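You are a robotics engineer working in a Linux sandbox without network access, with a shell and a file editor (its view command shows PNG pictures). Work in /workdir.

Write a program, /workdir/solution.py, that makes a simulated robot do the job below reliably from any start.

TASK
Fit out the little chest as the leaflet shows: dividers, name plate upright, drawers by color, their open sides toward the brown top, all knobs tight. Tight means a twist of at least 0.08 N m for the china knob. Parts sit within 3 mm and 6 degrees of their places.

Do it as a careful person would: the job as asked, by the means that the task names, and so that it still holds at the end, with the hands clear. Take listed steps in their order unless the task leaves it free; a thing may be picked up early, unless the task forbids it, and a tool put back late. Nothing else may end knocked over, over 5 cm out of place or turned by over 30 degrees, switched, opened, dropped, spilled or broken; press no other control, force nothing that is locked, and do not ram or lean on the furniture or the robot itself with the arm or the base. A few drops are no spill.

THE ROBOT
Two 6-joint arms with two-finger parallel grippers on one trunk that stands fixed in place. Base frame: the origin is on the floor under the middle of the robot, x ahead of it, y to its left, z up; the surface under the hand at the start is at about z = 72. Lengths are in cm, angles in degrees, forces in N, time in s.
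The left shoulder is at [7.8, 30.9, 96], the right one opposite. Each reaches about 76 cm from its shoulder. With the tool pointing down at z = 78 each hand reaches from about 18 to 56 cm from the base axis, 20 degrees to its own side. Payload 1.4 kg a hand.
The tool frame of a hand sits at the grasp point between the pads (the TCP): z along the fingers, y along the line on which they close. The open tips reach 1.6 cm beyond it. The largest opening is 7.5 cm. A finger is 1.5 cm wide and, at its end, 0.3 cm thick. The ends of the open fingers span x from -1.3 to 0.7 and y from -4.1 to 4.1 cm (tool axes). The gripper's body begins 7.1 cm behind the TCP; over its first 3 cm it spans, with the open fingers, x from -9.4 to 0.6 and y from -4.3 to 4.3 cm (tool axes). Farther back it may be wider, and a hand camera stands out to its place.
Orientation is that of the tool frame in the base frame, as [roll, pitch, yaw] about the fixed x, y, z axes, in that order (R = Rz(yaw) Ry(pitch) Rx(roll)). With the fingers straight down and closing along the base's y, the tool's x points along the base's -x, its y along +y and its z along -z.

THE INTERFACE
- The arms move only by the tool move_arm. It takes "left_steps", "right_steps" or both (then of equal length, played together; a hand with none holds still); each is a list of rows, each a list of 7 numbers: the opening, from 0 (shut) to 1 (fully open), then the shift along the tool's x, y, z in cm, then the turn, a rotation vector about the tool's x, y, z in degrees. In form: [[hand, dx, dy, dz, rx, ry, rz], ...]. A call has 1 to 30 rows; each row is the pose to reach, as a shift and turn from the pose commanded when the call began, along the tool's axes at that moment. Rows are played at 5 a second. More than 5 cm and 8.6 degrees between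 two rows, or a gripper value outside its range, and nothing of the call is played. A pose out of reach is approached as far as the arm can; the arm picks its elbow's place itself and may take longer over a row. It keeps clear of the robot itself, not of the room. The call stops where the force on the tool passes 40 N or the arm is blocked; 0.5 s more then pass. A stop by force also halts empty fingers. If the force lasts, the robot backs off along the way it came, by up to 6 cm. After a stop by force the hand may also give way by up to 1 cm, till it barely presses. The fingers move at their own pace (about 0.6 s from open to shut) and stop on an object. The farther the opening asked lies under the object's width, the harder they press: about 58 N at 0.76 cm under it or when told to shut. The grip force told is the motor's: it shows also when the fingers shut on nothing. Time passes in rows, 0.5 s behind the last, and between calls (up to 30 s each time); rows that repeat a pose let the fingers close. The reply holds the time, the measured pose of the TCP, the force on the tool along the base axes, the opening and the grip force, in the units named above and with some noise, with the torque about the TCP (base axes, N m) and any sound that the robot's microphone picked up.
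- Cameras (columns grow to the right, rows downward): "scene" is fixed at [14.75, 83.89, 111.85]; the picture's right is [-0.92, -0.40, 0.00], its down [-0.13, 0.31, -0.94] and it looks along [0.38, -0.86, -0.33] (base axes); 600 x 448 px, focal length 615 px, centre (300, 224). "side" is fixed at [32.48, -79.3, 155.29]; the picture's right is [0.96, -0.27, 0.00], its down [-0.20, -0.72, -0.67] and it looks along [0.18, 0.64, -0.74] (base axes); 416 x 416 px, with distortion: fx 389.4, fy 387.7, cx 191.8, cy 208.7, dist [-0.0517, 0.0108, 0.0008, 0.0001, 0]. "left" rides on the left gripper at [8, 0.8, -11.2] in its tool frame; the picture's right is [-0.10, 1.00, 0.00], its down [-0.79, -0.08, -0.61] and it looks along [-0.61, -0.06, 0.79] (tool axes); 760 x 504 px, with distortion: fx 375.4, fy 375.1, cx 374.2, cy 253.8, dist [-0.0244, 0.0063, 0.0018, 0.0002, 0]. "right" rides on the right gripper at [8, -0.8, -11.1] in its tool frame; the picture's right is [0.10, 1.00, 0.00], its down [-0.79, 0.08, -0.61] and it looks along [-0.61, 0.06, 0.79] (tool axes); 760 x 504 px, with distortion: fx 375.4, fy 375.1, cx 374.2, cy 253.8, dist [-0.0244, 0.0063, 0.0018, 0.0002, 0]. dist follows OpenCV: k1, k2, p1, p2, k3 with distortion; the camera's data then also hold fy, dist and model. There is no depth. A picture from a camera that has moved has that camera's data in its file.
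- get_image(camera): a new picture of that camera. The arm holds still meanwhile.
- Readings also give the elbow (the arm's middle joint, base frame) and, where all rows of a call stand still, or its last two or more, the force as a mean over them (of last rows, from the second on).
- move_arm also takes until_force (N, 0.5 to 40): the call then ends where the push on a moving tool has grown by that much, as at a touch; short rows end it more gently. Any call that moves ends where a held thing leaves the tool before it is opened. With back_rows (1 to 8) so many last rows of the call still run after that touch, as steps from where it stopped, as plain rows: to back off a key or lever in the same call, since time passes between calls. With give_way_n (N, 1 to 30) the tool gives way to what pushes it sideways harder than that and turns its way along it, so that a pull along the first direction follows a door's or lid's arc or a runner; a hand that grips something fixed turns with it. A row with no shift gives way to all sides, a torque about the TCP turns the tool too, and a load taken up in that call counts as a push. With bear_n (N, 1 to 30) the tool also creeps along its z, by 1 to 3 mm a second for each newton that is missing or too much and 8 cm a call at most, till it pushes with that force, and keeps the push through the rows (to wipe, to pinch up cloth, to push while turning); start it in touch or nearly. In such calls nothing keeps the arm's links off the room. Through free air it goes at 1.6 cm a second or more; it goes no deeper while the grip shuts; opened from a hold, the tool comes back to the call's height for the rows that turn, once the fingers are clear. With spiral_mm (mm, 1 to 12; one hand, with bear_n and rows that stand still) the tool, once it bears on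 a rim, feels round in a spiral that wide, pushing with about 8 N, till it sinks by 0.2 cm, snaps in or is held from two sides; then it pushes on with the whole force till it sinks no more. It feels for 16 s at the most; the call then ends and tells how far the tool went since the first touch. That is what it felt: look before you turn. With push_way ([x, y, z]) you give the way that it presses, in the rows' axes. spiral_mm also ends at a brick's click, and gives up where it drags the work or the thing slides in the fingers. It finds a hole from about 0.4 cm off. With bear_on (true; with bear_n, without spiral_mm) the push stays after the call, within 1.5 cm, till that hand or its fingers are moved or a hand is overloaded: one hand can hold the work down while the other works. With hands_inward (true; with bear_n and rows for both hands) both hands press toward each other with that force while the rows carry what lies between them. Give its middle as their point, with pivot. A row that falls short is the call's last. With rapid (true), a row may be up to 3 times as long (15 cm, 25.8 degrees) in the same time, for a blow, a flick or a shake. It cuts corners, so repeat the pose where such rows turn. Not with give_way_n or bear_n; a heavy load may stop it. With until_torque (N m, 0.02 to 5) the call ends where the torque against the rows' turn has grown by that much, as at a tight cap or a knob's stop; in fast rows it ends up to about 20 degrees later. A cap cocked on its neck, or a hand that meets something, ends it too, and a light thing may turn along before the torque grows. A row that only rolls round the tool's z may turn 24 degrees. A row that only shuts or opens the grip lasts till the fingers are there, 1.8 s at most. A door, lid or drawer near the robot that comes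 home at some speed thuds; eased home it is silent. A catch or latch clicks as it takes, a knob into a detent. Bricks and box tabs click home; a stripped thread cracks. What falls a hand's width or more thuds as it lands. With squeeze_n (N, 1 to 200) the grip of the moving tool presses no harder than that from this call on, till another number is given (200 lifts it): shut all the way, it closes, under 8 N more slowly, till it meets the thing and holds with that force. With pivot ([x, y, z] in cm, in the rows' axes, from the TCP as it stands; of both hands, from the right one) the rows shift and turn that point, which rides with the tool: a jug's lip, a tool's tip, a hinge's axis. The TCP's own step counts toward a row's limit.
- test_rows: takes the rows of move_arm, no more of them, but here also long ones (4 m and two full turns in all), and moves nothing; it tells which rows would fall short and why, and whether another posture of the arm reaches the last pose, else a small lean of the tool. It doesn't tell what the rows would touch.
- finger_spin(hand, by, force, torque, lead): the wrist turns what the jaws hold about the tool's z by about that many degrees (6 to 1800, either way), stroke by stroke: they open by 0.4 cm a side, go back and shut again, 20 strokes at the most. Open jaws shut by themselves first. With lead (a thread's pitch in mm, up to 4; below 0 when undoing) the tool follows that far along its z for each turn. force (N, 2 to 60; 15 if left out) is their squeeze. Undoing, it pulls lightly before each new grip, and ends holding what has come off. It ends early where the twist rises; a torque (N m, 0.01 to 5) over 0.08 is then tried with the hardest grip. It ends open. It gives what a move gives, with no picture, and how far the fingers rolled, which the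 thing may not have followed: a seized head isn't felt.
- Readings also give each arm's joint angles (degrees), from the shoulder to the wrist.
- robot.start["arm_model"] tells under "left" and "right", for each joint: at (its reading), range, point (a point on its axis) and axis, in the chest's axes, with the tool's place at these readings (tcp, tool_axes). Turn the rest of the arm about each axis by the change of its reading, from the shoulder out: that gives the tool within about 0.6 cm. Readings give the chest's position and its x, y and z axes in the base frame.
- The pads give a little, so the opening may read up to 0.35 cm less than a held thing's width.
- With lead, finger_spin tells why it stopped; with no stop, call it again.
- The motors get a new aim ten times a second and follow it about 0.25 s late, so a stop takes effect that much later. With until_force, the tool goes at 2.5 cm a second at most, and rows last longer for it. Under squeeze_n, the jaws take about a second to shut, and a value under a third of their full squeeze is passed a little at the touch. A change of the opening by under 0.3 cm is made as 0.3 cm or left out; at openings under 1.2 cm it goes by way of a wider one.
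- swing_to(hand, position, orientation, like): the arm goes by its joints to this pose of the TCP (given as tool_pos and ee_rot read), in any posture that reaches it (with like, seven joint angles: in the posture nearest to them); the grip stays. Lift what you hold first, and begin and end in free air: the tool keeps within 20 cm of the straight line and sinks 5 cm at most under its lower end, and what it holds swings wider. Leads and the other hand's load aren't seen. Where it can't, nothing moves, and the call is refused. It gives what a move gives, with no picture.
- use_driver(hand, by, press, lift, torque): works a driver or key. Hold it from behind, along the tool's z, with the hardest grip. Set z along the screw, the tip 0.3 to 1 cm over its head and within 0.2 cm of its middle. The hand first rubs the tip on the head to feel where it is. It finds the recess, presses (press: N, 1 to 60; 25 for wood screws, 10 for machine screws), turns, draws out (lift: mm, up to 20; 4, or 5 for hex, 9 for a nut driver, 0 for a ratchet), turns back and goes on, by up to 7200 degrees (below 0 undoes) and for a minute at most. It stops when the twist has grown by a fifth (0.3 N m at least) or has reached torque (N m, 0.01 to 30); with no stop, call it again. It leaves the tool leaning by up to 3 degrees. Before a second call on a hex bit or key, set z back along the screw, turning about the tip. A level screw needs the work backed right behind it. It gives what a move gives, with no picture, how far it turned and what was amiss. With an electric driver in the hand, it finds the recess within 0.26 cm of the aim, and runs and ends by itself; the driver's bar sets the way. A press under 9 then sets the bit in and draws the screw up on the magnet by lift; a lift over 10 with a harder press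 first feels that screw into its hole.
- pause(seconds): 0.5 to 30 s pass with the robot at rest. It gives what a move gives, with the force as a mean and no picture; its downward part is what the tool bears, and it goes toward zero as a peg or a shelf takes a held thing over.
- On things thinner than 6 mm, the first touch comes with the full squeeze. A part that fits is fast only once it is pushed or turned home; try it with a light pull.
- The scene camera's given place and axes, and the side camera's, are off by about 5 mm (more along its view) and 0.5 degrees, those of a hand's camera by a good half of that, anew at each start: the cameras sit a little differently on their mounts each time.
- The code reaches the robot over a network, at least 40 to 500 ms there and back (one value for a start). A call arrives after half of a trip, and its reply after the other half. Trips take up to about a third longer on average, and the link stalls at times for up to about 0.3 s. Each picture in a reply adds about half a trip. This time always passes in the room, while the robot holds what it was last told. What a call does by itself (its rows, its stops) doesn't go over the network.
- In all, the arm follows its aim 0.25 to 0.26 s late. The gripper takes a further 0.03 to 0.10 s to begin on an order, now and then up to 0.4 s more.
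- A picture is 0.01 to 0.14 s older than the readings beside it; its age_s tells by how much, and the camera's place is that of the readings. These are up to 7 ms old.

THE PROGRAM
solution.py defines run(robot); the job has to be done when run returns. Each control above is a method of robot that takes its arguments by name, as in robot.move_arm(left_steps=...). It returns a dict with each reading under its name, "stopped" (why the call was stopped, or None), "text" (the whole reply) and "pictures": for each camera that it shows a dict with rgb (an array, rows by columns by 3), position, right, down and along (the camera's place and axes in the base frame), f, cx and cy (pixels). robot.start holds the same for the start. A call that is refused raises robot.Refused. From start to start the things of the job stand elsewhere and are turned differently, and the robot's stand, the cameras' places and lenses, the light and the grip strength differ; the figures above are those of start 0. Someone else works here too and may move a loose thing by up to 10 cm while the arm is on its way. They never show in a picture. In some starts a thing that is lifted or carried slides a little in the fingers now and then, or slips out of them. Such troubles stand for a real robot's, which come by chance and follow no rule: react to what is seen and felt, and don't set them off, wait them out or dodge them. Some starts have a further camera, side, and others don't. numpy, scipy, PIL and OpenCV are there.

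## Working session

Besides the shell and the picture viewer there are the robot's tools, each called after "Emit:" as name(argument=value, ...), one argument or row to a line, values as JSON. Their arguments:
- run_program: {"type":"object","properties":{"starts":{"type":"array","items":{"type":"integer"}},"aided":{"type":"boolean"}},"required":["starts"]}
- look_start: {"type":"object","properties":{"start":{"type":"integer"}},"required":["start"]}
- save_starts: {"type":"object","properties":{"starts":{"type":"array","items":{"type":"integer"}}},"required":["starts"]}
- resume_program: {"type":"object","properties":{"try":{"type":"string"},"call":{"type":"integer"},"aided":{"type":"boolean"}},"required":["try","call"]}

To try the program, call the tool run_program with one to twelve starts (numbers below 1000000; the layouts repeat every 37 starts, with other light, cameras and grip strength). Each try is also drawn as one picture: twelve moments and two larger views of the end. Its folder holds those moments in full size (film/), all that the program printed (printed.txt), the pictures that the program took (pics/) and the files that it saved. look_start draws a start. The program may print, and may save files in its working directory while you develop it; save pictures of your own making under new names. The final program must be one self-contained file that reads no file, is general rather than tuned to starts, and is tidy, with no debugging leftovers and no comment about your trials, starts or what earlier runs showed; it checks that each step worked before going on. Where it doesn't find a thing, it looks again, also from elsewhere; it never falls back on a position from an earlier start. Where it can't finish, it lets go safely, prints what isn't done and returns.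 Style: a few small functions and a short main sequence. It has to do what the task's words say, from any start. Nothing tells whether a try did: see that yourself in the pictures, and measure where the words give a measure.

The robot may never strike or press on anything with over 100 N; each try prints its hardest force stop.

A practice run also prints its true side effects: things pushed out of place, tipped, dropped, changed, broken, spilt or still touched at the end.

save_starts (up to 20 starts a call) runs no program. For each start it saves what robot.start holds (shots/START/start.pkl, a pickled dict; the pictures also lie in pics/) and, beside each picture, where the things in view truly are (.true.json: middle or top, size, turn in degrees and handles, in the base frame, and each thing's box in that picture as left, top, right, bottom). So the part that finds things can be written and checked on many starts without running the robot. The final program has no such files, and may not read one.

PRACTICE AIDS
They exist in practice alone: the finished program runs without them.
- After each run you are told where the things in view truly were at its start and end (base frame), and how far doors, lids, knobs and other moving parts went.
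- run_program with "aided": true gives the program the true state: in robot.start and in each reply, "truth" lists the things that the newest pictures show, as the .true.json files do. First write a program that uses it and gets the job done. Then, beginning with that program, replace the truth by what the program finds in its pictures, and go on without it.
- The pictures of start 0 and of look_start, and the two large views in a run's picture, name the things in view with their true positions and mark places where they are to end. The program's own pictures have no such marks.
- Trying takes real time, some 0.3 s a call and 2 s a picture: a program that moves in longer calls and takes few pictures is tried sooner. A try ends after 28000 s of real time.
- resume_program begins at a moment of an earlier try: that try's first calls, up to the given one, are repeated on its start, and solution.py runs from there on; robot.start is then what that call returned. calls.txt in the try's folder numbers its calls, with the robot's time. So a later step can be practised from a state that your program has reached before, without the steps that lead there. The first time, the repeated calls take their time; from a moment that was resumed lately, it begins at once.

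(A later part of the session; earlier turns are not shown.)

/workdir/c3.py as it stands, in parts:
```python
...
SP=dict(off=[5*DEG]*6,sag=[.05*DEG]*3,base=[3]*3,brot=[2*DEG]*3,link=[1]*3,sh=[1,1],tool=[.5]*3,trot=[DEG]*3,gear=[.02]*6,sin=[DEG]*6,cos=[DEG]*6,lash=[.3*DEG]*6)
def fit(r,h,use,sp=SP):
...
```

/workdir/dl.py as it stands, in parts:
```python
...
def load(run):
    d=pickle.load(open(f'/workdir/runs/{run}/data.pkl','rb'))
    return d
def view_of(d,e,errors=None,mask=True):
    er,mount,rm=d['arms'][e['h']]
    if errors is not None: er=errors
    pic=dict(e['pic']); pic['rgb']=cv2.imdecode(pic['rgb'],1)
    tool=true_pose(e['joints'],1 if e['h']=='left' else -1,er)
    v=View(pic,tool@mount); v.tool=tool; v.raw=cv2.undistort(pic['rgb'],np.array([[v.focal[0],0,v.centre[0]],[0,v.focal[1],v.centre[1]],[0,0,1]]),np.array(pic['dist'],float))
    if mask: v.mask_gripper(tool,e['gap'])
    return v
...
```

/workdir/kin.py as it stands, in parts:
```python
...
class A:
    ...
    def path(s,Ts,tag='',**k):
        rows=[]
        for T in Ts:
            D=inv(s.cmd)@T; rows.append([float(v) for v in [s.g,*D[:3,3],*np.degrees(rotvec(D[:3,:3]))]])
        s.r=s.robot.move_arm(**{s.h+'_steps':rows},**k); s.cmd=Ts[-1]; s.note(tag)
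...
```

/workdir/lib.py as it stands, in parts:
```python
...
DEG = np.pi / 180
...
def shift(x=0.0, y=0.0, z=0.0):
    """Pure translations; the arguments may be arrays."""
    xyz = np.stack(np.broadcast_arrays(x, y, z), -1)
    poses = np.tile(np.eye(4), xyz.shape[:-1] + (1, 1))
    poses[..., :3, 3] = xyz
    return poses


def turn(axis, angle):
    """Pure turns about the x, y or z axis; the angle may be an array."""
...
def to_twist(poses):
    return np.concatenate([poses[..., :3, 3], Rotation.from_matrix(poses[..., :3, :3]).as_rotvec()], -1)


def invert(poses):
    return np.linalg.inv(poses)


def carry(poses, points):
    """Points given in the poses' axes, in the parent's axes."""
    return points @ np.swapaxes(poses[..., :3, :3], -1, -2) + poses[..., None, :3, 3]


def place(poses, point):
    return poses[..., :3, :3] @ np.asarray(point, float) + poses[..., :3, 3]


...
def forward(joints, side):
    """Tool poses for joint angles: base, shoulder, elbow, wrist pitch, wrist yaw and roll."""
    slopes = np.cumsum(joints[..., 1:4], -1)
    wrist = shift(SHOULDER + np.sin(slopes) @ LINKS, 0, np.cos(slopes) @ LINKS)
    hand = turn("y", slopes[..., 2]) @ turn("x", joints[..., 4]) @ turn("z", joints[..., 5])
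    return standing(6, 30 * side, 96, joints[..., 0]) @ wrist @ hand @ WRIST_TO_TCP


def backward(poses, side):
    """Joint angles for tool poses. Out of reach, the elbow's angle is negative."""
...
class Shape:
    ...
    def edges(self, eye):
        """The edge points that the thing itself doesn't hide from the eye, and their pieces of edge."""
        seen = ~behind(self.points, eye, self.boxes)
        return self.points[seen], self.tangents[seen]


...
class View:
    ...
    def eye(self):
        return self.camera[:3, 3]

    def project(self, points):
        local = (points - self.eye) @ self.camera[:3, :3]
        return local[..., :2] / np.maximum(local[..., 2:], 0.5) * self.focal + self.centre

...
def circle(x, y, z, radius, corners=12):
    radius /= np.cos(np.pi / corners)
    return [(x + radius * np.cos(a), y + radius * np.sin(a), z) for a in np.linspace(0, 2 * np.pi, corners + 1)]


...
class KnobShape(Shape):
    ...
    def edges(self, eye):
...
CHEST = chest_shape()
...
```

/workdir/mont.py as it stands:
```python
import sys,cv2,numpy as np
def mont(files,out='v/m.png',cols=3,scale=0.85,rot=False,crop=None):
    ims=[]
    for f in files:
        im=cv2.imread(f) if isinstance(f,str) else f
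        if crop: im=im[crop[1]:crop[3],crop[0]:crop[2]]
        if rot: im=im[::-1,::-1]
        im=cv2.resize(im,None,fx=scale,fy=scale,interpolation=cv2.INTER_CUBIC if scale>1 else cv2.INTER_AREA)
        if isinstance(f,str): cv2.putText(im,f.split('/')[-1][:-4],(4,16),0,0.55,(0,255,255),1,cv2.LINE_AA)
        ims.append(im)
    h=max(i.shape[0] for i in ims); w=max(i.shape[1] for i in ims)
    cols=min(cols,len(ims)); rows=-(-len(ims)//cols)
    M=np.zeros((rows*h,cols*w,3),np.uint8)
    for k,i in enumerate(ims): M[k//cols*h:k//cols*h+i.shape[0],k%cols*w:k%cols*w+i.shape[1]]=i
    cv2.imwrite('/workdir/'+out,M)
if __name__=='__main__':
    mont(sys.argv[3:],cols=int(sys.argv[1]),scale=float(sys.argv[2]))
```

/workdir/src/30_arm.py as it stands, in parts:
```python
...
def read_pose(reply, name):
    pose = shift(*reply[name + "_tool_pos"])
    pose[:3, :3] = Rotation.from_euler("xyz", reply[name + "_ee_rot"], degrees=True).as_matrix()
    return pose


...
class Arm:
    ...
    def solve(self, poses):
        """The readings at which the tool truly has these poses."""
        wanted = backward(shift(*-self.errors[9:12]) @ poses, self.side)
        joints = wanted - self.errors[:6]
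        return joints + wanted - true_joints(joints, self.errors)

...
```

```bash
cd /workdir && cat > c4.py <<'E'
from dl import *
S=pickle.load(open('sight.pkl','rb'))
for r,h in (('009_start1','right'),('009_start28','right'),('009_start20','right'),('009_start6','left'),('009_start29','left'),('009_start32','left')):
    s=S[r]; print(r,h)
    for e in s['L']:
        if e['h']!=h: continue
        side=1 if e['h']=='left' else -1
        tool=s['truth']@invert(e['local']); rd=forward(e['joints'],side)
        B=turn('z',-e['joints'][0])
        print(e['i'],'%.2f'%e['q'],(e['joints']/DEG).round(0),'dp(arm plane)',B[:3,:3]@(tool[:3,3]-rd[:3,3]),'drot(plane)',to_twist(B@tool@invert(B@rd))[3:]/DEG,'tool',to_twist(invert(rd)@tool)[:3])
E
python c4.py
```

```text
009_start1 right
3 0.96 [32.  5. 82. 97. -1. 18.] dp(arm plane) [-0.15 -1.18  0.23] drot(plane) [ 0.09  6.03 -2.61] tool [-0.2  -1.17 -0.25]
4 0.94 [  53.   38.   58.   67.   -5. -110.] dp(arm plane) [-1.35 -2.54 -1.57] drot(plane) [ 0.88  7.16 -2.18] tool [1.86 2.54 0.89]
5 0.99 [ 66.  43.  38.  87.  19. -73.] dp(arm plane) [-1.73 -2.44 -1.26] drot(plane) [ 0.8   6.18 -2.03] tool [2.52 1.27 1.6 ]
6 0.92 [ 51.  60.  16.  92. -12. -54.] dp(arm plane) [-2.4  -0.96 -0.68] drot(plane) [ 0.88  7.45 -1.88] tool [ 2.24  1.45 -0.05]
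7 0.96 [ 48.  31.  58.  71. -10.  17.] dp(arm plane) [-1.01 -1.84 -1.01] drot(plane) [ 0.82  7.13 -1.61] tool [ 0.67 -2.21  0.26]
8 0.98 [ 42.  48.  28.  91. -18.  75.] dp(arm plane) [-1.19 -1.25 -0.73] drot(plane) [ 0.75  7.45 -1.7 ] tool [-0.93 -1.63  0.02]
9 0.97 [ 65.  50.  23.  95.  18. 106.] dp(arm plane) [-1.7  -2.5  -1.52] drot(plane) [ 0.84  6.51 -1.97] tool [-2.48 -1.34  1.88]
10 0.93 [ 45.  38.  65.  57. -10. 108.] dp(arm plane) [-0.58 -2.09 -1.6 ] drot(plane) [ 0.88  7.16 -1.67] tool [-2.51 -0.35  0.92]
009_start28 right
0 0.93 [-29.   3.  85.  94.   2. -29.] dp(arm plane) [-0.26  1.35  0.57] drot(plane) [-1.59  5.63  1.94] tool [-0.41  1.3  -0.6 ]
2 0.98 [16. 33. 47. 95. -1. 21.] dp(arm plane) [-0.5  -0.69  0.07] drot(plane) [-1.68  5.87  1.76] tool [ 0.22 -0.82 -0.12]
3 0.87 [32.  5. 83. 96. -1. 18.] dp(arm plane) [-0.25 -2.14  0.46] drot(plane) [-1.26  5.77  2.26] tool [-0.38 -2.11 -0.49]
4 0.98 [  40.   44.   50.   69.   -5. -109.] dp(arm plane) [-0.81 -1.61 -0.98] drot(plane) [-1.93  6.91  1.16] tool [1.23 1.54 0.57]
5 0.95 [ 52.  60.  24.  84.  19. -72.] dp(arm plane) [-1.68 -1.36 -0.26] drot(plane) [-1.71  7.22  1.19] tool [1.78 1.2  0.34]
6 0.98 [ 33.  62.  19.  82. -14.   2.] dp(arm plane) [-2.22 -1.14 -0.67] drot(plane) [-2.06  6.59  1.08] tool [ 2.27 -1.2  -0.3 ]
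7 0.94 [50. 48. 32. 84. 16.  5.] dp(arm plane) [-1.6  -1.68 -0.46] drot(plane) [-1.6   7.15  1.19] tool [ 1.54 -1.75  0.46]
8 0.92 [ 27.  62.  20.  84. -18.  75.] dp(arm plane) [-2.01 -0.86 -0.83] drot(plane) [-2.03  6.26  1.24] tool [-0.33 -2.32  0.05]
9 0.98 [ 44.  56.  30.  81.  18. 100.] dp(arm plane) [-1.89 -1.19 -1.01] drot(plane) [-1.76  7.25  1.26] tool [-1.31 -1.87  0.89]
10 0.93 [ 33.  35.  54.  70.  -9. 110.] dp(arm plane) [-0.69 -1.01 -1.66] drot(plane) [-2.5   6.08  1.43] tool [-1.55 -0.75  1.13]
009_start20 right
0 0.94 [-29.   4.  84.  95.   2. -29.] dp(arm plane) [-0.03  1.17 -0.19] drot(plane) [2.06 4.68 1.5 ] tool [-0.55  1.04  0.15]
1 0.92 [-22.  31.  49.  93.  -2. -31.] dp(arm plane) [ 0.26  1.   -0.69] drot(plane) [1.74 5.04 1.6 ] tool [-0.64  0.74  0.76]
2 0.94 [16. 33. 47. 97. -0. 21.] dp(arm plane) [-0.1  -0.68  0.24] drot(plane) [0.78 4.21 1.52] tool [-0.16 -0.66 -0.25]
4 0.95 [  43.   40.   65.   53.    9. -110.] dp(arm plane) [-0.62 -1.56 -0.97] drot(plane) [0.2  4.45 1.77] tool [1.03 1.37 0.91]
5 0.96 [  25.   53.   23.   91.  -18. -107.] dp(arm plane) [-1.22 -0.05 -1.11] drot(plane) [0.14 5.19 2.04] tool [-0.13  1.46  0.75]
6 0.99 [ 48.  58.  32.  76.  18. -76.] dp(arm plane) [-0.74 -1.52 -0.5 ] drot(plane) [-0.07  5.32  1.77] tool [1.52 0.49 0.76]
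7 0.96 [ 35.  33.  61.  63.  -3. -53.] dp(arm plane) [-0.46 -1.11 -0.64] drot(plane) [-0.2   4.89  2.04] tool [ 1.31 -0.14  0.36]
8 0.97 [ 33.  50.  25.  88.  -6. -27.] dp(arm plane) [-1.17 -0.48 -0.64] drot(plane) [-0.08  5.32  2.13] tool [1.39 0.14 0.23]
9 0.97 [34. 38. 51. 68. -4. 32.] dp(arm plane) [-0.68 -1.13 -0.6 ] drot(plane) [-0.29  4.71  1.96] tool [ 0.11 -1.43  0.21]
10 0.91 [ 34.  54.  35.  74.   5. 108.] dp(arm plane) [-1.02 -0.8  -0.98] drot(plane) [-0.28  5.42  1.83] tool [-1.11 -0.97  0.68]
009_start6 left
11 0.86 [29.  4. 84. 95. -2. 29.] dp(arm plane) [-0.39 -0.78  0.06] drot(plane) [-3.23  3.43  4.47] tool [-0.04 -0.87 -0.08]
12 0.94 [22. 30. 50. 92.  2. 31.] dp(arm plane) [-0.55 -0.33 -0.15] drot(plane) [-3.67  3.89  4.26] tool [ 0.31 -0.57  0.1 ]
13 0.99 [-16.  33.  47.  97.   0. -21.] dp(arm plane) [-0.57  0.33  0.4 ] drot(plane) [-2.18  3.47  4.42] tool [ 0.39  0.5  -0.43]
15 0.88 [ -18.   56.   34.   83.   14. -108.] dp(arm plane) [-0.14  0.97  0.07] drot(plane) [-2.55  4.7   3.71] tool [-0.92 -0.16 -0.32]
16 0.92 [-29.  26.  70.  61.   1. -42.] dp(arm plane) [-0.75  0.92 -0.37] drot(plane) [-3.13  3.95  3.24] tool [-0.    1.24  0.03]
17 0.94 [-43.  51.  27.  93. -20. -29.] dp(arm plane) [-1.11  1.05 -0.33] drot(plane) [-2.11  2.77  3.98] tool [0.54 1.38 0.49]
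18 0.88 [-17.  50.  29.  92.  20.  29.] dp(arm plane) [-0.9   0.52  0.28] drot(plane) [-2.14  5.    3.65] tool [ 0.91 -0.11 -0.57]
19 0.90 [-40.  58.  29.  88. -14.  95.] dp(arm plane) [-1.23  1.57 -0.55] drot(plane) [-1.71  3.12  4.22] tool [ 1.29 -1.39  0.83]
20 0.93 [-17.  36.  56.  74.  17.  98.] dp(arm plane) [-0.82  0.83 -0.48] drot(plane) [-2.53  4.84  3.56] tool [ 0.73 -1.03  0.02]
21 0.88 [-38.  36.  75.  50. -12. 100.] dp(arm plane) [-1.04  1.49 -1.03] drot(plane) [-2.57  3.29  3.45] tool [ 1.07 -1.52  0.95]
009_start29 left
13 0.98 [-16.  33.  47.  97.   1. -21.] dp(arm plane) [ 0.04 -0.37  0.41] drot(plane) [-1.29 -4.72  2.09] tool [ 0.08 -0.37 -0.4 ]
14 0.95 [-32.   6.  82.  95.   1. -18.] dp(arm plane) [ 0.11 -0.59  0.19] drot(plane) [-0.94 -5.02  2.43] tool [ 0.08 -0.6  -0.19]
15 0.84 [ -36.   38.   48.   93.    0. -111.] dp(arm plane) [ 0.2  -0.77  1.06] drot(plane) [-0.65 -4.4   2.31] tool [ 0.81  0.06 -1.05]
16 0.97 [-22.  40.  48.  92.  20. -38.] dp(arm plane) [-0.21 -0.59  0.62] drot(plane) [-0.62 -3.83  2.02] tool [ 0.64 -0.48 -0.38]
17 0.95 [-35.   7.  98.  52.   5. -34.] dp(arm plane) [-0.16 -0.89  1.3 ] drot(plane) [-1.8  -4.49  1.97] tool [ 0.25 -1.02 -1.19]
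18 0.97 [-50.  38.  50.  90. -15.  -6.] dp(arm plane) [ 0.14 -1.6   0.35] drot(plane) [-0.84 -5.6   2.19] tool [ 0.01 -1.47 -0.73]
19 0.96 [-22.  39.  52.  91.  20.  55.] dp(arm plane) [-0.18 -0.44  0.49] drot(plane) [-0.8  -3.6   1.94] tool [-0.36 -0.49 -0.3 ]
20 0.96 [-50.  36.  56.  88. -14.  84.] dp(arm plane) [-0.34 -1.23  0.46] drot(plane) [-1.1  -5.79  2.38] tool [-1.04 -0.45 -0.75]
21 0.99 [-46.   6. 101.  53. -11. 107.] dp(arm plane) [-0.31 -1.15  1.38] drot(plane) [-1.87 -5.16  1.66] tool [-0.78  0.43 -1.59]
009_start32 left
11 0.84 [29.  4. 84. 95. -2. 29.] dp(arm plane) [-0.04  0.76 -0.07] drot(plane) [ 1.7  -3.06 -1.88] tool [0.4  0.64 0.1 ]
13 0.96 [-16.  33.  47.  97.   1. -21.] dp(arm plane) [ 0.04 -0.19  0.15] drot(plane) [ 2.53 -3.39 -1.51] tool [ 0.03 -0.2  -0.14]
15 0.97 [ -34.   25.   84.   53.   -5. -108.] dp(arm plane) [ 0.2  -0.77  0.82] drot(plane) [ 3.33 -2.81 -0.76] tool [ 0.81 -0.19 -0.78]
16 0.92 [-24.  37.  49.  89.  15. -99.] dp(arm plane) [-0.01 -0.81  0.26] drot(plane) [ 3.5  -3.13 -1.48] tool [ 0.84  0.13 -0.05]
17 0.89 [-51.  28.  67.  75. -19. -22.] dp(arm plane) [ 0.66 -0.86  0.58] drot(plane) [ 3.52 -2.58 -1.07] tool [-0.44 -0.9  -0.71]
18 0.91 [-35.  57.  26.  94.  -0. -21.] dp(arm plane) [ 0.45 -0.73  0.29] drot(plane) [ 3.27 -3.02 -1.64] tool [-0.18 -0.84 -0.27]
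19 0.98 [-40.  10.  93.  54.  -4.  33.] dp(arm plane) [ 0.38 -0.65  0.89] drot(plane) [ 3.21 -3.18 -0.41] tool [-0.91 -0.13 -0.72]
20 0.98 [-22.  23.  75.  71.  19. 109.] dp(arm plane) [ 0.18 -0.62  0.85] drot(plane) [ 3.02 -3.55 -1.19] tool [-0.68  0.6  -0.56]
21 0.88 [-51.  49.  49.  88. -19. 111.] dp(arm plane) [ 1.01 -1.12  0.83] drot(plane) [ 3.06 -2.54 -1.78] tool [-0.39  1.13 -1.24]
```

```bash
cd /workdir && cat > c5.py <<'E'
from c3 import *
from mont import mont
for r,h in (('009_start1','right'),('009_start28','right'),('009_start20','right')):
    p,m=fit(r,h,['off','sag','base','brot']); print(r,h,p['off']/DEG,p['sag']/DEG,p['base'],p['brot']/DEG)
    for e,x in zip([e for e in S[r]['L'] if e['h']==h],m): print(e['i'],(e['joints']/DEG).round(),S[r]['truth'][:3,:3]@x[:3],x[3:]/15/DEG, forward(e['joints'],-1)[:3,3])
d=load('009_start1'); ims=[]
for e in S['009_start1']['L']:
    if e['i'] in (5,6,8,9):
        v=view_of(d,d['log'][e['i']]); im=v.raw[:,:,::-1].copy(); pose=v.tool@e['local']
        P,_=CHEST.edges(place(invert(pose),v.eye))
        for q in v.project(carry(pose,P)): cv2.circle(im,tuple(q.round().astype(int)),1,(0,255,0),-1)
        ims.append(im)
mont(ims,cols=2,scale=1,rot=True)
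E
python c5.py
```

```text
009_start1 right [ 1.12  1.02 -3.31  9.53 -1.12  3.55] [-0.02 -0.04  0.02] [ 3.55 -0.81 -1.99] [ 0.47 -1.54  0.18]
3 [32.  5. 82. 97. -1. 18.] [ 0.01 -0.15  0.05] [-0.17  0.01  0.21] [ 25.34 -15.91  99.79]
4 [  53.   38.   58.   67.   -5. -110.] [-0.4   0.26 -0.04] [-0.   -0.06  0.21] [39.13  9.88 90.95]
5 [ 66.  43.  38.  87.  19. -73.] [-0.21 -0.21  0.07] [0.54 0.04 0.11] [34.01 10.28 98.1 ]
6 [ 51.  60.  16.  92. -12. -54.] [ 1.01 -0.13 -0.25] [ 0.13 -0.23 -0.13] [38.93 10.3  91.05]
7 [ 48.  31.  58.  71. -10.  17.] [-0.41 -0.04  0.07] [-0.48 -0.05 -0.18] [32.89  6.48 95.58]
8 [ 42.  48.  28.  91. -18.  75.] [ 0.32  0.02 -0.12] [-0.37 -0.12 -0.18] [37.04 10.12 98.76]
9 [ 65.  50.  23.  95.  18. 106.] [-0.2  -0.16  0.1 ] [0.75 0.3  0.03] [29.28 17.22 96.29]
10 [ 45.  38.  65.  57. -10. 108.] [-0.12  0.42  0.11] [-0.44  0.05 -0.13] [38.09 11.63 90.05]
009_start28 right [  1.07   0.83 -12.95  16.47   1.46  -0.43] [-0.03  0.01  0.11] [ 2.66 -0.3  -4.51] [-0.29 -0.13  0.17]
0 [-29.   3.  85.  94.   2. -29.] [ 0.08 -0.4   0.19] [-0.05 -0.09 -0.15] [ 25.52 -44.14  99.62]
2 [16. 33. 47. 95. -1. 21.] [-0.55 -0.25 -0.08] [-0.19 -0.21 -0.14] [ 42.93 -17.68  98.29]
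3 [32.  5. 83. 96. -1. 18.] [-0.25 -0.11  0.13] [ 0.16 -0.53 -0.41] [ 25.19 -16.    99.57]
4 [  40.   44.   50.   69.   -5. -109.] [-0.09  0.4  -0.06] [0.1  0.1  0.14] [49.21  2.51 90.4 ]
5 [ 52.  60.  24.  84.  19. -72.] [ 0.35  0.03 -0.16] [0.4  0.19 0.23] [46.01  6.41 90.07]
6 [ 33.  62.  19.  82. -14.   2.] [ 0.3   0.31 -0.1 ] [-0.13  0.12  0.18] [48.21  2.27 88.83]
7 [50. 48. 32. 84. 16.  5.] [-0.26 -0.43  0.03] [ 0.36 -0.05  0.14] [40.58  4.4  94.59]
8 [ 27.  62.  20.  84. -18.  75.] [ 0.5   0.41 -0.17] [-0.2   0.08  0.13] [50.13  2.83 90.34]
9 [ 44.  56.  30.  81.  18. 100.] [0.45 0.11 0.06] [0.45 0.17 0.13] [46.21  8.02 88.88]
10 [ 33.  35.  54.  70.  -9. 110.] [-0.54 -0.06  0.16] [-0.95  0.21 -0.29] [46.41  3.75 96.95]
009_start20 right [ 1.78 -2.78 -1.95  8.56  0.15  0.26] [ 0.06 -0.08  0.02] [ 3.   -1.15 -2.43] [ 1.57 -1.94  0.28]
0 [-29.   4.  84.  95.   2. -29.] [ 0.21 -0.37 -0.05] [-0.03 -0.19  0.42] [ 25.9  -44.02  99.67]
1 [-22.  31.  49.  93.  -2. -31.] [-0.23  0.32  0.18] [0.15 0.49 0.31] [ 42.38 -46.14  98.63]
2 [16. 33. 47. 97. -0. 21.] [-0.43 -0.17 -0.13] [-0.21  0.08  0.34] [ 42.45 -17.7   98.13]
4 [  43.   40.   65.   53.    9. -110.] [-0.05  0.34 -0.03] [-0.63 -0.39  0.  ] [49.51  1.34 88.31]
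5 [  25.   53.   23.   91.  -18. -107.] [ 0.63 -0.12  0.22] [ 0.1   0.16 -0.23] [54.89 -6.07 94.33]
6 [ 48.  58.  32.  76.  18. -76.] [-0.14  0.02 -0.15] [-0.05 -0.61  0.01] [48.8   3.91 88.97]
7 [ 35.  33.  61.  63.  -3. -53.] [-0.15  0.    0.02] [ 0.15  0.08 -0.28] [47.3  -4.26 92.84]
8 [ 33.  50.  25.  88.  -6. -27.] [ 0.39 -0.33  0.12] [ 0.2  -0.05 -0.36] [47.88 -2.85 94.97]
9 [34. 38. 51. 68. -4. 32.] [-0.39  0.   -0.05] [-0.08  0.38 -0.21] [44.73  0.43 93.66]
10 [ 34.  54.  35.  74.   5. 108.] [ 0.17  0.31 -0.13] [ 0.28  0.1  -0.06] [51.66  4.49 89.57]
```

View /workdir/v/m.png

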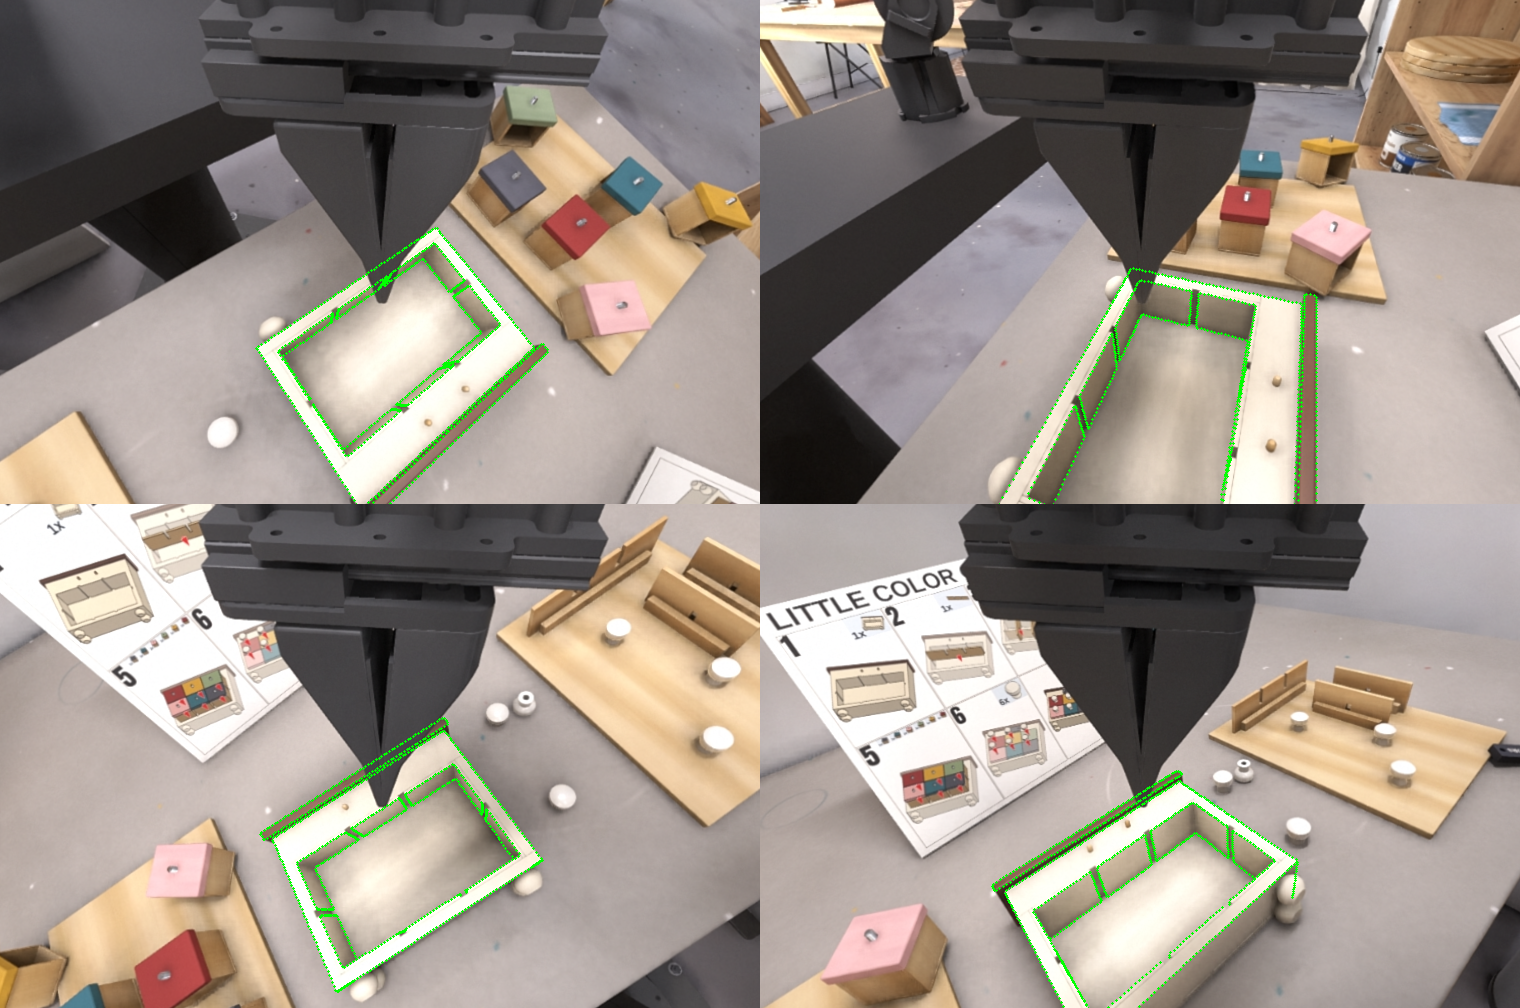

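```bash
cd /workdir && cat > c6.py <<'E'
import c3
from c3 import *
SP['pre']=[3]*3
fk0=c3.fk
def fk(q,side,p,e):
    q2=backward(shift(*p['pre'])@forward(q,side),side)
    return fk0(q2,side,p,e)
c3.fk=fk
for use in (['off','sag','base'],['off','sag','pre'],['off','sag','pre','base'],['off','sag','pre','brot'],['off','sag','base','brot','lash'],['off','sag','pre','brot','lash']):
    print(use,np.array([np.sqrt((fit(r,h,use)[1]**2).sum(1).mean()) for r in S for h in('right','left')]))
E
python c6.py; python - <<'E'
import sys; sys.path.insert(0,'/workdir')
from dl import *
for s in (1,20,28,6,26):
    st=pickle.load(open(f'/workdir/shots/{s}/start.pkl','rb'))
    for h,side in (('right',-1),('left',1)):
        print(s,h,st[h+'_joint angles'],backward(read_pose(st,h),side)/DEG,st[h+'_tool_pos'])
print(st['arm_model'])
E
```

```text
['off', 'sag', 'base'] [0.54 0.18 0.17 0.25 0.21 0.2  0.55 0.23 0.18 0.23 0.51 0.26 0.17 0.16 0.28 0.21 0.3  0.24 0.32 0.3  0.14 0.24 0.39 0.3 ]
['off', 'sag', 'pre'] [0.5  0.19 0.17 0.25 0.21 0.2  0.48 0.22 0.18 0.25 0.44 0.28 0.17 0.16 0.28 0.22 0.32 0.27 0.31 0.26 0.14 0.24 0.41 0.33]
['off', 'sag', 'pre', 'base'] [0.48 0.16 0.16 0.24 0.21 0.19 0.4  0.21 0.18 0.19 0.57 0.18 0.17 0.16 0.27 0.19 0.23 0.18 0.22 0.23 0.14 0.23 0.24 0.23]
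['off', 'sag', 'pre', 'brot'] [0.47 0.08 0.15 0.1  0.11 0.16 0.38 0.2  0.11 0.14 0.4  0.18 0.15 0.16 0.15 0.14 0.17 0.18 0.21 0.25 0.12 0.16 0.19 0.13]
['off', 'sag', 'base', 'brot', 'lash'] [0.35 0.06 0.09 0.08 0.09 0.14 0.39 0.17 0.1  0.11 0.42 0.14 0.1  0.11 0.13 0.13 0.14 0.14 0.18 0.22 0.09 0.11 0.11 0.11]
['off', 'sag', 'pre', 'brot', 'lash'] [0.32 0.05 0.09 0.08 0.09 0.14 0.33 0.17 0.1  0.11 0.36 0.14 0.1  0.11 0.13 0.13 0.14 0.15 0.19 0.19 0.09 0.11 0.12 0.11]
1 right [-22.7, 6.5, 0.0, 91.0, 83.0, 90.4, -22.8] [-22.73   6.44  77.19  96.84   0.42 -22.83] [29.08, -41.65, 101.05]
1 left [16.1, 13.6, 0.0, 95.4, 71.0, 89.5, 16.1] [-16.11  13.61  81.63  84.71   0.51 -16.11] [33.61, 20.6, 95.33]
20 right [-31.5, 5.4, 0.0, 98.2, 77.0, 90.9, -31.4] [-31.45   5.34  84.44  90.81   0.95 -31.35] [26.58, -45.59, 98.43]
20 left [-34.5, 4.8, 0.0, 90.5, 84.1, 90.5, -34.4] [34.5   4.76 76.73 97.89 -0.55 34.4 ] [25.75, 46.78, 102.0]
28 right [-31.7, 5.8, 0.0, 91.9, 82.5, 90.1, -31.8] [-31.7    5.74  78.27  96.22   0.02 -31.8 ] [26.82, -45.59, 100.89]
28 left [28.3, 10.5, 0.0, 91.9, 77.1, 90.4, 27.9] [-28.34  10.53  78.19  90.93  -0.41 -27.94] [30.0, 14.85, 98.45]
6 right [29.6, 13.0, 0.0, 85.4, 81.2, 89.5, 29.3] [29.56 13.09 71.6  95.01 -0.52 29.26] [30.43, -13.5, 100.02]
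6 left [30.7, 15.4, 0.0, 92.5, 71.7, 89.3, 30.6] [-30.76  15.44  78.7   85.46   0.69 -30.66] [31.03, 12.26, 95.6]
26 right [33.3, 19.5, 0.0, 81.1, 79.3, 89.8, 33.0] [33.32 19.41 67.43 93.05 -0.17 33.02] [31.67, -10.2, 98.26]
26 left [23.3, 2.8, 0.0, 91.9, 85.2, 90.6, 23.0] [-23.24   2.73  78.11  98.95  -0.52 -22.94] [27.63, 19.01, 102.33]
{'left': {'at': [23.27, 2.78, 0.0, 91.85, 85.17, 90.55, 23.01], 'range': [[-148.0, 173.0], [-88.0, 118.0], [0.0, 0.0], [2.0, 175.0], [-88.0, 88.0], [2.0, 178.0], [-118.0, 118.0]], 'point': [[6.0, 30.0, -4.09], [7.84, 29.21, 0.0], [7.84, 29.21, 0.0], [9.01, 28.7, 26.37], [31.89, 18.86, 30.37], [35.54, 17.29, 22.99], [31.94, 18.88, 19.44]], 'axis': [[0.0, 0.0, -1.0], [0.3951, 0.9186, 0.0], [0.0, 0.0, 0.0], [0.3951, 0.9186, 0.0], [0.3951, 0.9186, 0.0], [0.9186, -0.3951, 0.0035], [-0.007, -0.0075, 0.9999]], 'slides': [False, False, False, False, False, False, False], 'tcp': [27.63, 19.0, 6.31], 'tool_axes': [[-1.0, 0.0046, -0.007], [0.0046, 1.0, 0.0075], [0.007, 0.0075, -0.9999]]}, 'right': {'at': [33.31, 19.49, 0.0, 81.12, 79.33, 89.83, 32.99], 'range': [[-148.0, 173.0], [-88.0, 118.0], [0.0, 0.0], [2.0, 175.0], [-88.0, 88.0], [2.0, 178.0], [-118.0, 118.0]], 'point': [[6.0, -30.0, -4.09], [7.67, -28.9, 0.0], [7.67, -28.9, 0.0], [15.03, -24.06, 24.89], [36.08, -10.23, 26.27], [39.39, -8.06, 18.88], [36.08, -10.22, 15.34]], 'axis': [[0.0, 0.0, 1.0], [-0.5492, 0.8357, 0.0], [0.0, 0.0, 0.0], [-0.5492, 0.8357, 0.0], [-0.5492, 0.8357, 0.0], [-0.8357, -0.5492, -0.0009], [-0.0009, 0.003, -1.0]], 'slides': [False, False, False, False, False, False, False], 'tcp': [31.67, -10.2, 2.25], 'tool_axes': [[-1.0, -0.0057, 0.0009], [-0.0056, 1.0, 0.003], [-0.0009, 0.003, -1.0]]}}
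```

```bash
cd /workdir && cat > c7.py <<'E'
import c3
from c3 import *
SP['c']=[3]*3
fk0=c3.fk
def jac(q,side):
    P=forward(q,side); Q=forward(q+1e-5*np.eye(6),side)
    return np.c_[Q[:,:3,3]-P[:3,3],Rotation.from_matrix(Q[:,:3,:3]@P[:3,:3].T).as_rotvec()].T/1e-5
for r in S:
    for e in S[r]['L']: e['J']=jac(e['joints'],1 if e['h']=='left' else -1)
def mk(lam,w):
    def fk(q,side,p,e):
        J=e['J']*np.array([1,1,1,w,w,w])[:,None]
        return fk0(q+J.T@np.linalg.solve(J@J.T+lam**2*np.eye(6),np.r_[p['c'],0,0,0]),side,p,e)
    return fk
if __name__=='__main__':
  R=['009_start1','009_start20','009_start28','009_start6','009_start35','009_start12']
  for w in (0,10,30,100):
    for lam in (1,3,6):
        c3.fk=mk(lam,w); use=['off','sag','c','lash']
        print(w,lam,np.array([np.sqrt((fit(r,h,use)[1]**2).sum(1).mean()) for r in R for h in('right','left')]))
E
python c7.py
```

```text
0 1 [0.43 0.2  0.55 0.33 0.7  0.3  0.27 0.38 0.25 0.33 0.16 0.27]
0 3 [0.43 0.2  0.55 0.33 0.7  0.3  0.27 0.38 0.25 0.33 0.16 0.27]
0 6 [0.43 0.2  0.55 0.33 0.69 0.29 0.27 0.38 0.25 0.33 0.16 0.27]
10 1 [0.41 0.16 0.5  0.21 0.39 0.24 0.34 0.28 0.28 0.25 0.12 0.22]
10 3 [0.46 0.13 0.54 0.24 0.51 0.25 0.31 0.29 0.27 0.3  0.15 0.22]
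10 6 [0.46 0.13 0.5  0.25 0.61 0.24 0.27 0.3  0.23 0.3  0.16 0.23]
30 1 [0.37 0.16 0.4  0.17 0.36 0.25 0.34 0.28 0.27 0.22 0.11 0.22]
30 3 [0.4  0.16 0.47 0.19 0.38 0.24 0.33 0.27 0.26 0.23 0.12 0.22]
30 6 [0.41 0.15 0.47 0.21 0.4  0.25 0.32 0.26 0.24 0.24 0.13 0.22]
100 1 [0.36 0.16 0.39 0.17 0.35 0.25 0.34 0.28 0.27 0.21 0.11 0.22]
100 3 [0.37 0.16 0.4  0.17 0.34 0.25 0.33 0.27 0.27 0.21 0.11 0.22]
100 6 [0.38 0.17 0.41 0.19 0.32 0.26 0.33 0.27 0.25 0.23 0.13 0.23]
```

```bash
cd /workdir && cat > c8.py <<'E'
import c3
from c3 import *
SP['st']=[2]*3
fk0=c3.fk
def mk(e0,pw):
    def fk(q,side,p,e):
        k=max(0,1-q[2]/e0/DEG)**pw
        B=turn('z',q[0]); return shift(*B[:3,:3]@p['st']*k)@fk0(q,side,p,e)
    return fk
R=['009_start1','009_start20','009_start28','009_start6','009_start35','009_start12']
for e0,pw in ((40,1),(50,1),(50,2),(70,2)):
        c3.fk=mk(e0,pw); use=['off','sag','base','brot','lash','st']
        print(e0,pw,np.array([np.sqrt((fit(r,h,use)[1]**2).sum(1).mean()) for r in R for h in('right','left')]))
c3.fk=mk(50,1)
for r in S:
  for h in ('right','left'):
    p,m=fit(r,h,use); print(r,h,p['off']/DEG,p['base'],p['brot']/DEG,'st',p['st'],'lash',p['lash']/DEG,int(min(e['joints'][2] for e in S[r]['L'] if e['h']==h)/DEG))
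E
python c8.py
```

```text
40 1 [0.24 0.06 0.22 0.12 0.2  0.13 0.11 0.11 0.15 0.17 0.09 0.08]
50 1 [0.26 0.05 0.26 0.12 0.2  0.14 0.11 0.11 0.16 0.17 0.09 0.08]
50 2 [0.24 0.06 0.21 0.12 0.2  0.14 0.11 0.11 0.15 0.17 0.09 0.08]
70 2 [0.26 0.05 0.28 0.13 0.18 0.14 0.11 0.11 0.16 0.17 0.09 0.08]
009_start1 right [ 0.38 -0.76  1.88  3.68 -0.91  2.51] [ 3.19 -0.3   0.68] [-0.92 -0.03  0.06] st [-1.91  0.75  0.1 ] lash [-0.31  0.02  0.05  0.12  0.37  0.13] 16
009_start1 left [ 0.6   0.05 -1.3   1.91  0.76 -4.69] [ 0.7   0.14 -0.03] [ 0.25 -0.74  0.1 ] st [0.21 0.12 0.09] lash [-0.1  -0.01  0.04  0.   -0.15 -0.07] 46
009_start12 right [ 0.2  -0.53 -0.56  3.59  1.57 -0.6 ] [ 1.11  0.31 -0.21] [-0.14 -0.48  0.03] st [-0.31 -0.15 -0.07] lash [-0.22 -0.09 -0.03  0.04 -0.18 -0.02] 23
009_start12 left [-0.58  0.15 -0.82  0.33 -0.18 -6.04] [ 0.16  0.74 -0.13] [-0.02 -1.38 -0.09] st [0. 0. 0.] lash [-0.1   0.08  0.05 -0.02 -0.16  0.02] 68
009_start14 right [ 0.54  0.61 -0.27  0.24  1.19  3.89] [ 0.5  -0.4   0.06] [ 0.21 -1.31  0.09] st [-0.03  0.09  0.11] lash [-0.05 -0.02 -0.05 -0.01 -0.1  -0.13] 16
009_start14 left [-0.03  1.   -1.85  1.97  0.41  4.8 ] [ 0.57 -0.13 -0.  ] [-0.17 -1.03 -0.  ] st [0.02 0.56 0.23] lash [-0.13 -0.03  0.02 -0.02 -0.14 -0.13] 36
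009_start20 right [ 1.06 -0.78 -1.29  5.4   0.06 -0.48] [ 2.9  -0.67 -0.8 ] [ 1.36 -1.59  0.17] st [-2.07  0.8  -0.82] lash [-0.23 -0.   -0.04 -0.09 -0.07 -0.05] 22
009_start20 left [ 0.27  0.43 -0.73  2.78 -0.52  2.32] [ 1.2  -0.39  0.16] [-0.06 -0.55  0.04] st [-0.83 -0.24 -0.38] lash [-0.11 -0.02  0.1   0.08 -0.16 -0.05] 21
009_start26 right [ 0.07 -0.6  -0.41 -2.18 -0.11  1.02] [-0.9  -0.26  0.3 ] [-0.76 -0.73  0.01] st [-0.07  0.19 -0.07] lash [-0.05 -0.06  0.01  0.04  0.   -0.05] 33
009_start26 left [ 0.31  0.18 -1.32  2.82  0.25  3.43] [ 0.95 -0.3  -0.26] [-0.09 -0.99  0.05] st [0. 0. 0.] lash [-0.07  0.02 -0.   -0.05 -0.13 -0.11] 55
009_start28 right [ 0.57 -1.68  0.57  4.88  1.74 -1.03] [2.56 0.17 0.18] [0.01 0.07 0.09] st [-2.53  0.38  0.3 ] lash [ 0.01 -0.1  -0.1  -0.13 -0.32 -0.09] 18
009_start28 left [ 0.42  0.38 -0.48  2.52  0.74  0.76] [ 0.89 -0.03  0.02] [-0.06 -1.17  0.07] st [ 0.   -0.28 -0.01] lash [-0.17 -0.11 -0.06 -0.02 -0.13 -0.13] 29
009_start29 right [-0.63  0.7  -0.17 -2.04 -0.12 -0.58] [-1.03  0.21  0.48] [ 0.27 -0.81 -0.1 ] st [-0.06  0.1  -0.17] lash [-0.16 -0.07 -0.04 -0.01 -0.14 -0.03] 24
009_start29 left [-0.78 -0.5  -0.81 -4.36  0.52 -3.2 ] [-1.66  1.23  0.43] [-0.11  0.07 -0.13] st [-0.61  0.15  0.28] lash [-0.18 -0.16 -0.09 -0.06 -0.08 -0.08] 47
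009_start32 right [ 0.07  0.46  0.52 -0.81  0.21 -3.91] [0.05 0.15 0.31] [-0.09 -1.24  0.01] st [-0.31  0.34 -0.17] lash [ 0.04 -0.1  -0.07 -0.05 -0.11  0.  ] 28
009_start32 left [-0.67 -0.93  0.06 -2.85 -2.85  1.01] [-1.13 -0.45  0.06] [-0.37 -0.99 -0.11] st [ 0.14 -0.    0.32] lash [-0.07 -0.02  0.07  0.09 -0.1   0.02] 25
009_start34 right [-0.35 -1.08  0.27  1.82 -1.36 -1.89] [0.8  0.11 0.07] [-0.24 -1.01 -0.06] st [-0.    0.37 -0.25] lash [-0.06 -0.08  0.07  0.02 -0.13 -0.14] 29
009_start34 left [-0.55  0.2  -0.24  3.29 -0.58 -1.68] [ 1.47  0.41 -0.15] [-0.09 -1.08 -0.09] st [0.3  0.87 0.43] lash [-0.05 -0.02 -0.06 -0.14 -0.17 -0.05] 43
009_start35 right [ 1.   -1.43  0.36  1.89  1.26 -1.13] [ 1.54 -0.61  0.04] [ 1.01 -1.32  0.16] st [-0.55  0.45 -0.08] lash [-0.1   0.03  0.02  0.08 -0.23 -0.08] 17
009_start35 left [ 0.17 -1.   -0.07  2.19 -0.24  0.5 ] [ 1.06 -0.37  0.48] [ 0.05 -0.81  0.03] st [-0.73  0.25  0.17] lash [-0.09 -0.11 -0.05  0.07 -0.14 -0.02] 22
009_start4 right [ 0.3   0.08 -1.48  1.46  1.08 -2.34] [ 0.19  0.1  -0.07] [-0.36 -0.42  0.05] st [ 0.16  0.01 -0.08] lash [-0.15 -0.05 -0.02  0.03 -0.09 -0.07] 22
009_start4 left [ 0.18  0.7  -1.67  2.17  1.85  0.54] [ 0.34  0.46 -0.46] [ 0.11 -1.15  0.03] st [0.28 1.48 0.54] lash [-0.19 -0.    0.05 -0.06 -0.22 -0.13] 47
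009_start6 right [-0.    0.53 -1.68  4.1  -1.57 -0.47] [ 1.33 -0.35 -0.68] [-0.52 -1.65 -0.  ] st [-0.09 -0.   -0.11] lash [-0.24 -0.03 -0.08 -0.08 -0.11 -0.07] 18
009_start6 left [ 0.51  0.1  -1.64  4.78  2.37 -3.71] [ 1.46  0.64 -0.8 ] [-0.23 -1.72  0.08] st [-0.17 -0.03 -0.12] lash [-0.08 -0.07  0.04  0.07 -0.12 -0.06] 26
```

```bash
cd /workdir && cat > c9.py <<'E'
import c3
from c3 import *
for r in S:
    s=S[r]; s['L']=[e for e in s['L'] if backward(s['truth']@invert(e['local']),1 if e['h']=='left' else -1)[2]>24*DEG]
use=['off','sag','base','brot']
P=[];M=[]
for r in S:
  for h in ('right','left'):
    p,m=fit(r,h,use); P.append(np.r_[p['off']/DEG,p['sag']/DEG,p['base'],p['brot']/DEG]); M.append((np.sqrt((m**2).sum(1).mean()),len(m)))
np.set_printoptions(precision=3)
print(np.mean(P,0)); print(np.std(P,0)); print(np.array(M).T)
E
python c9.py
```

```text
[ 0.192 -0.157 -0.677  1.811  0.191 -0.375 -0.008 -0.019 -0.01   0.775 -0.039 -0.116 -0.039 -0.993  0.031]
[0.456 0.826 0.958 2.835 1.141 2.659 0.013 0.014 0.023 1.13  0.415 0.439 0.426 0.419 0.073]
[[ 0.117  0.08   0.14   0.103  0.096  0.158  0.266  0.172  0.106  0.138  0.279  0.178  0.146  0.159  0.152  0.14   0.166  0.175  0.129  0.157  0.122  0.165  0.175  0.114]
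 [ 5.     9.     6.     8.     7.    10.     8.     7.     8.     9.     6.     9.     9.     9.     9.     9.    10.     9.     4.     6.     6.    11.     8.     8.   ]]
```

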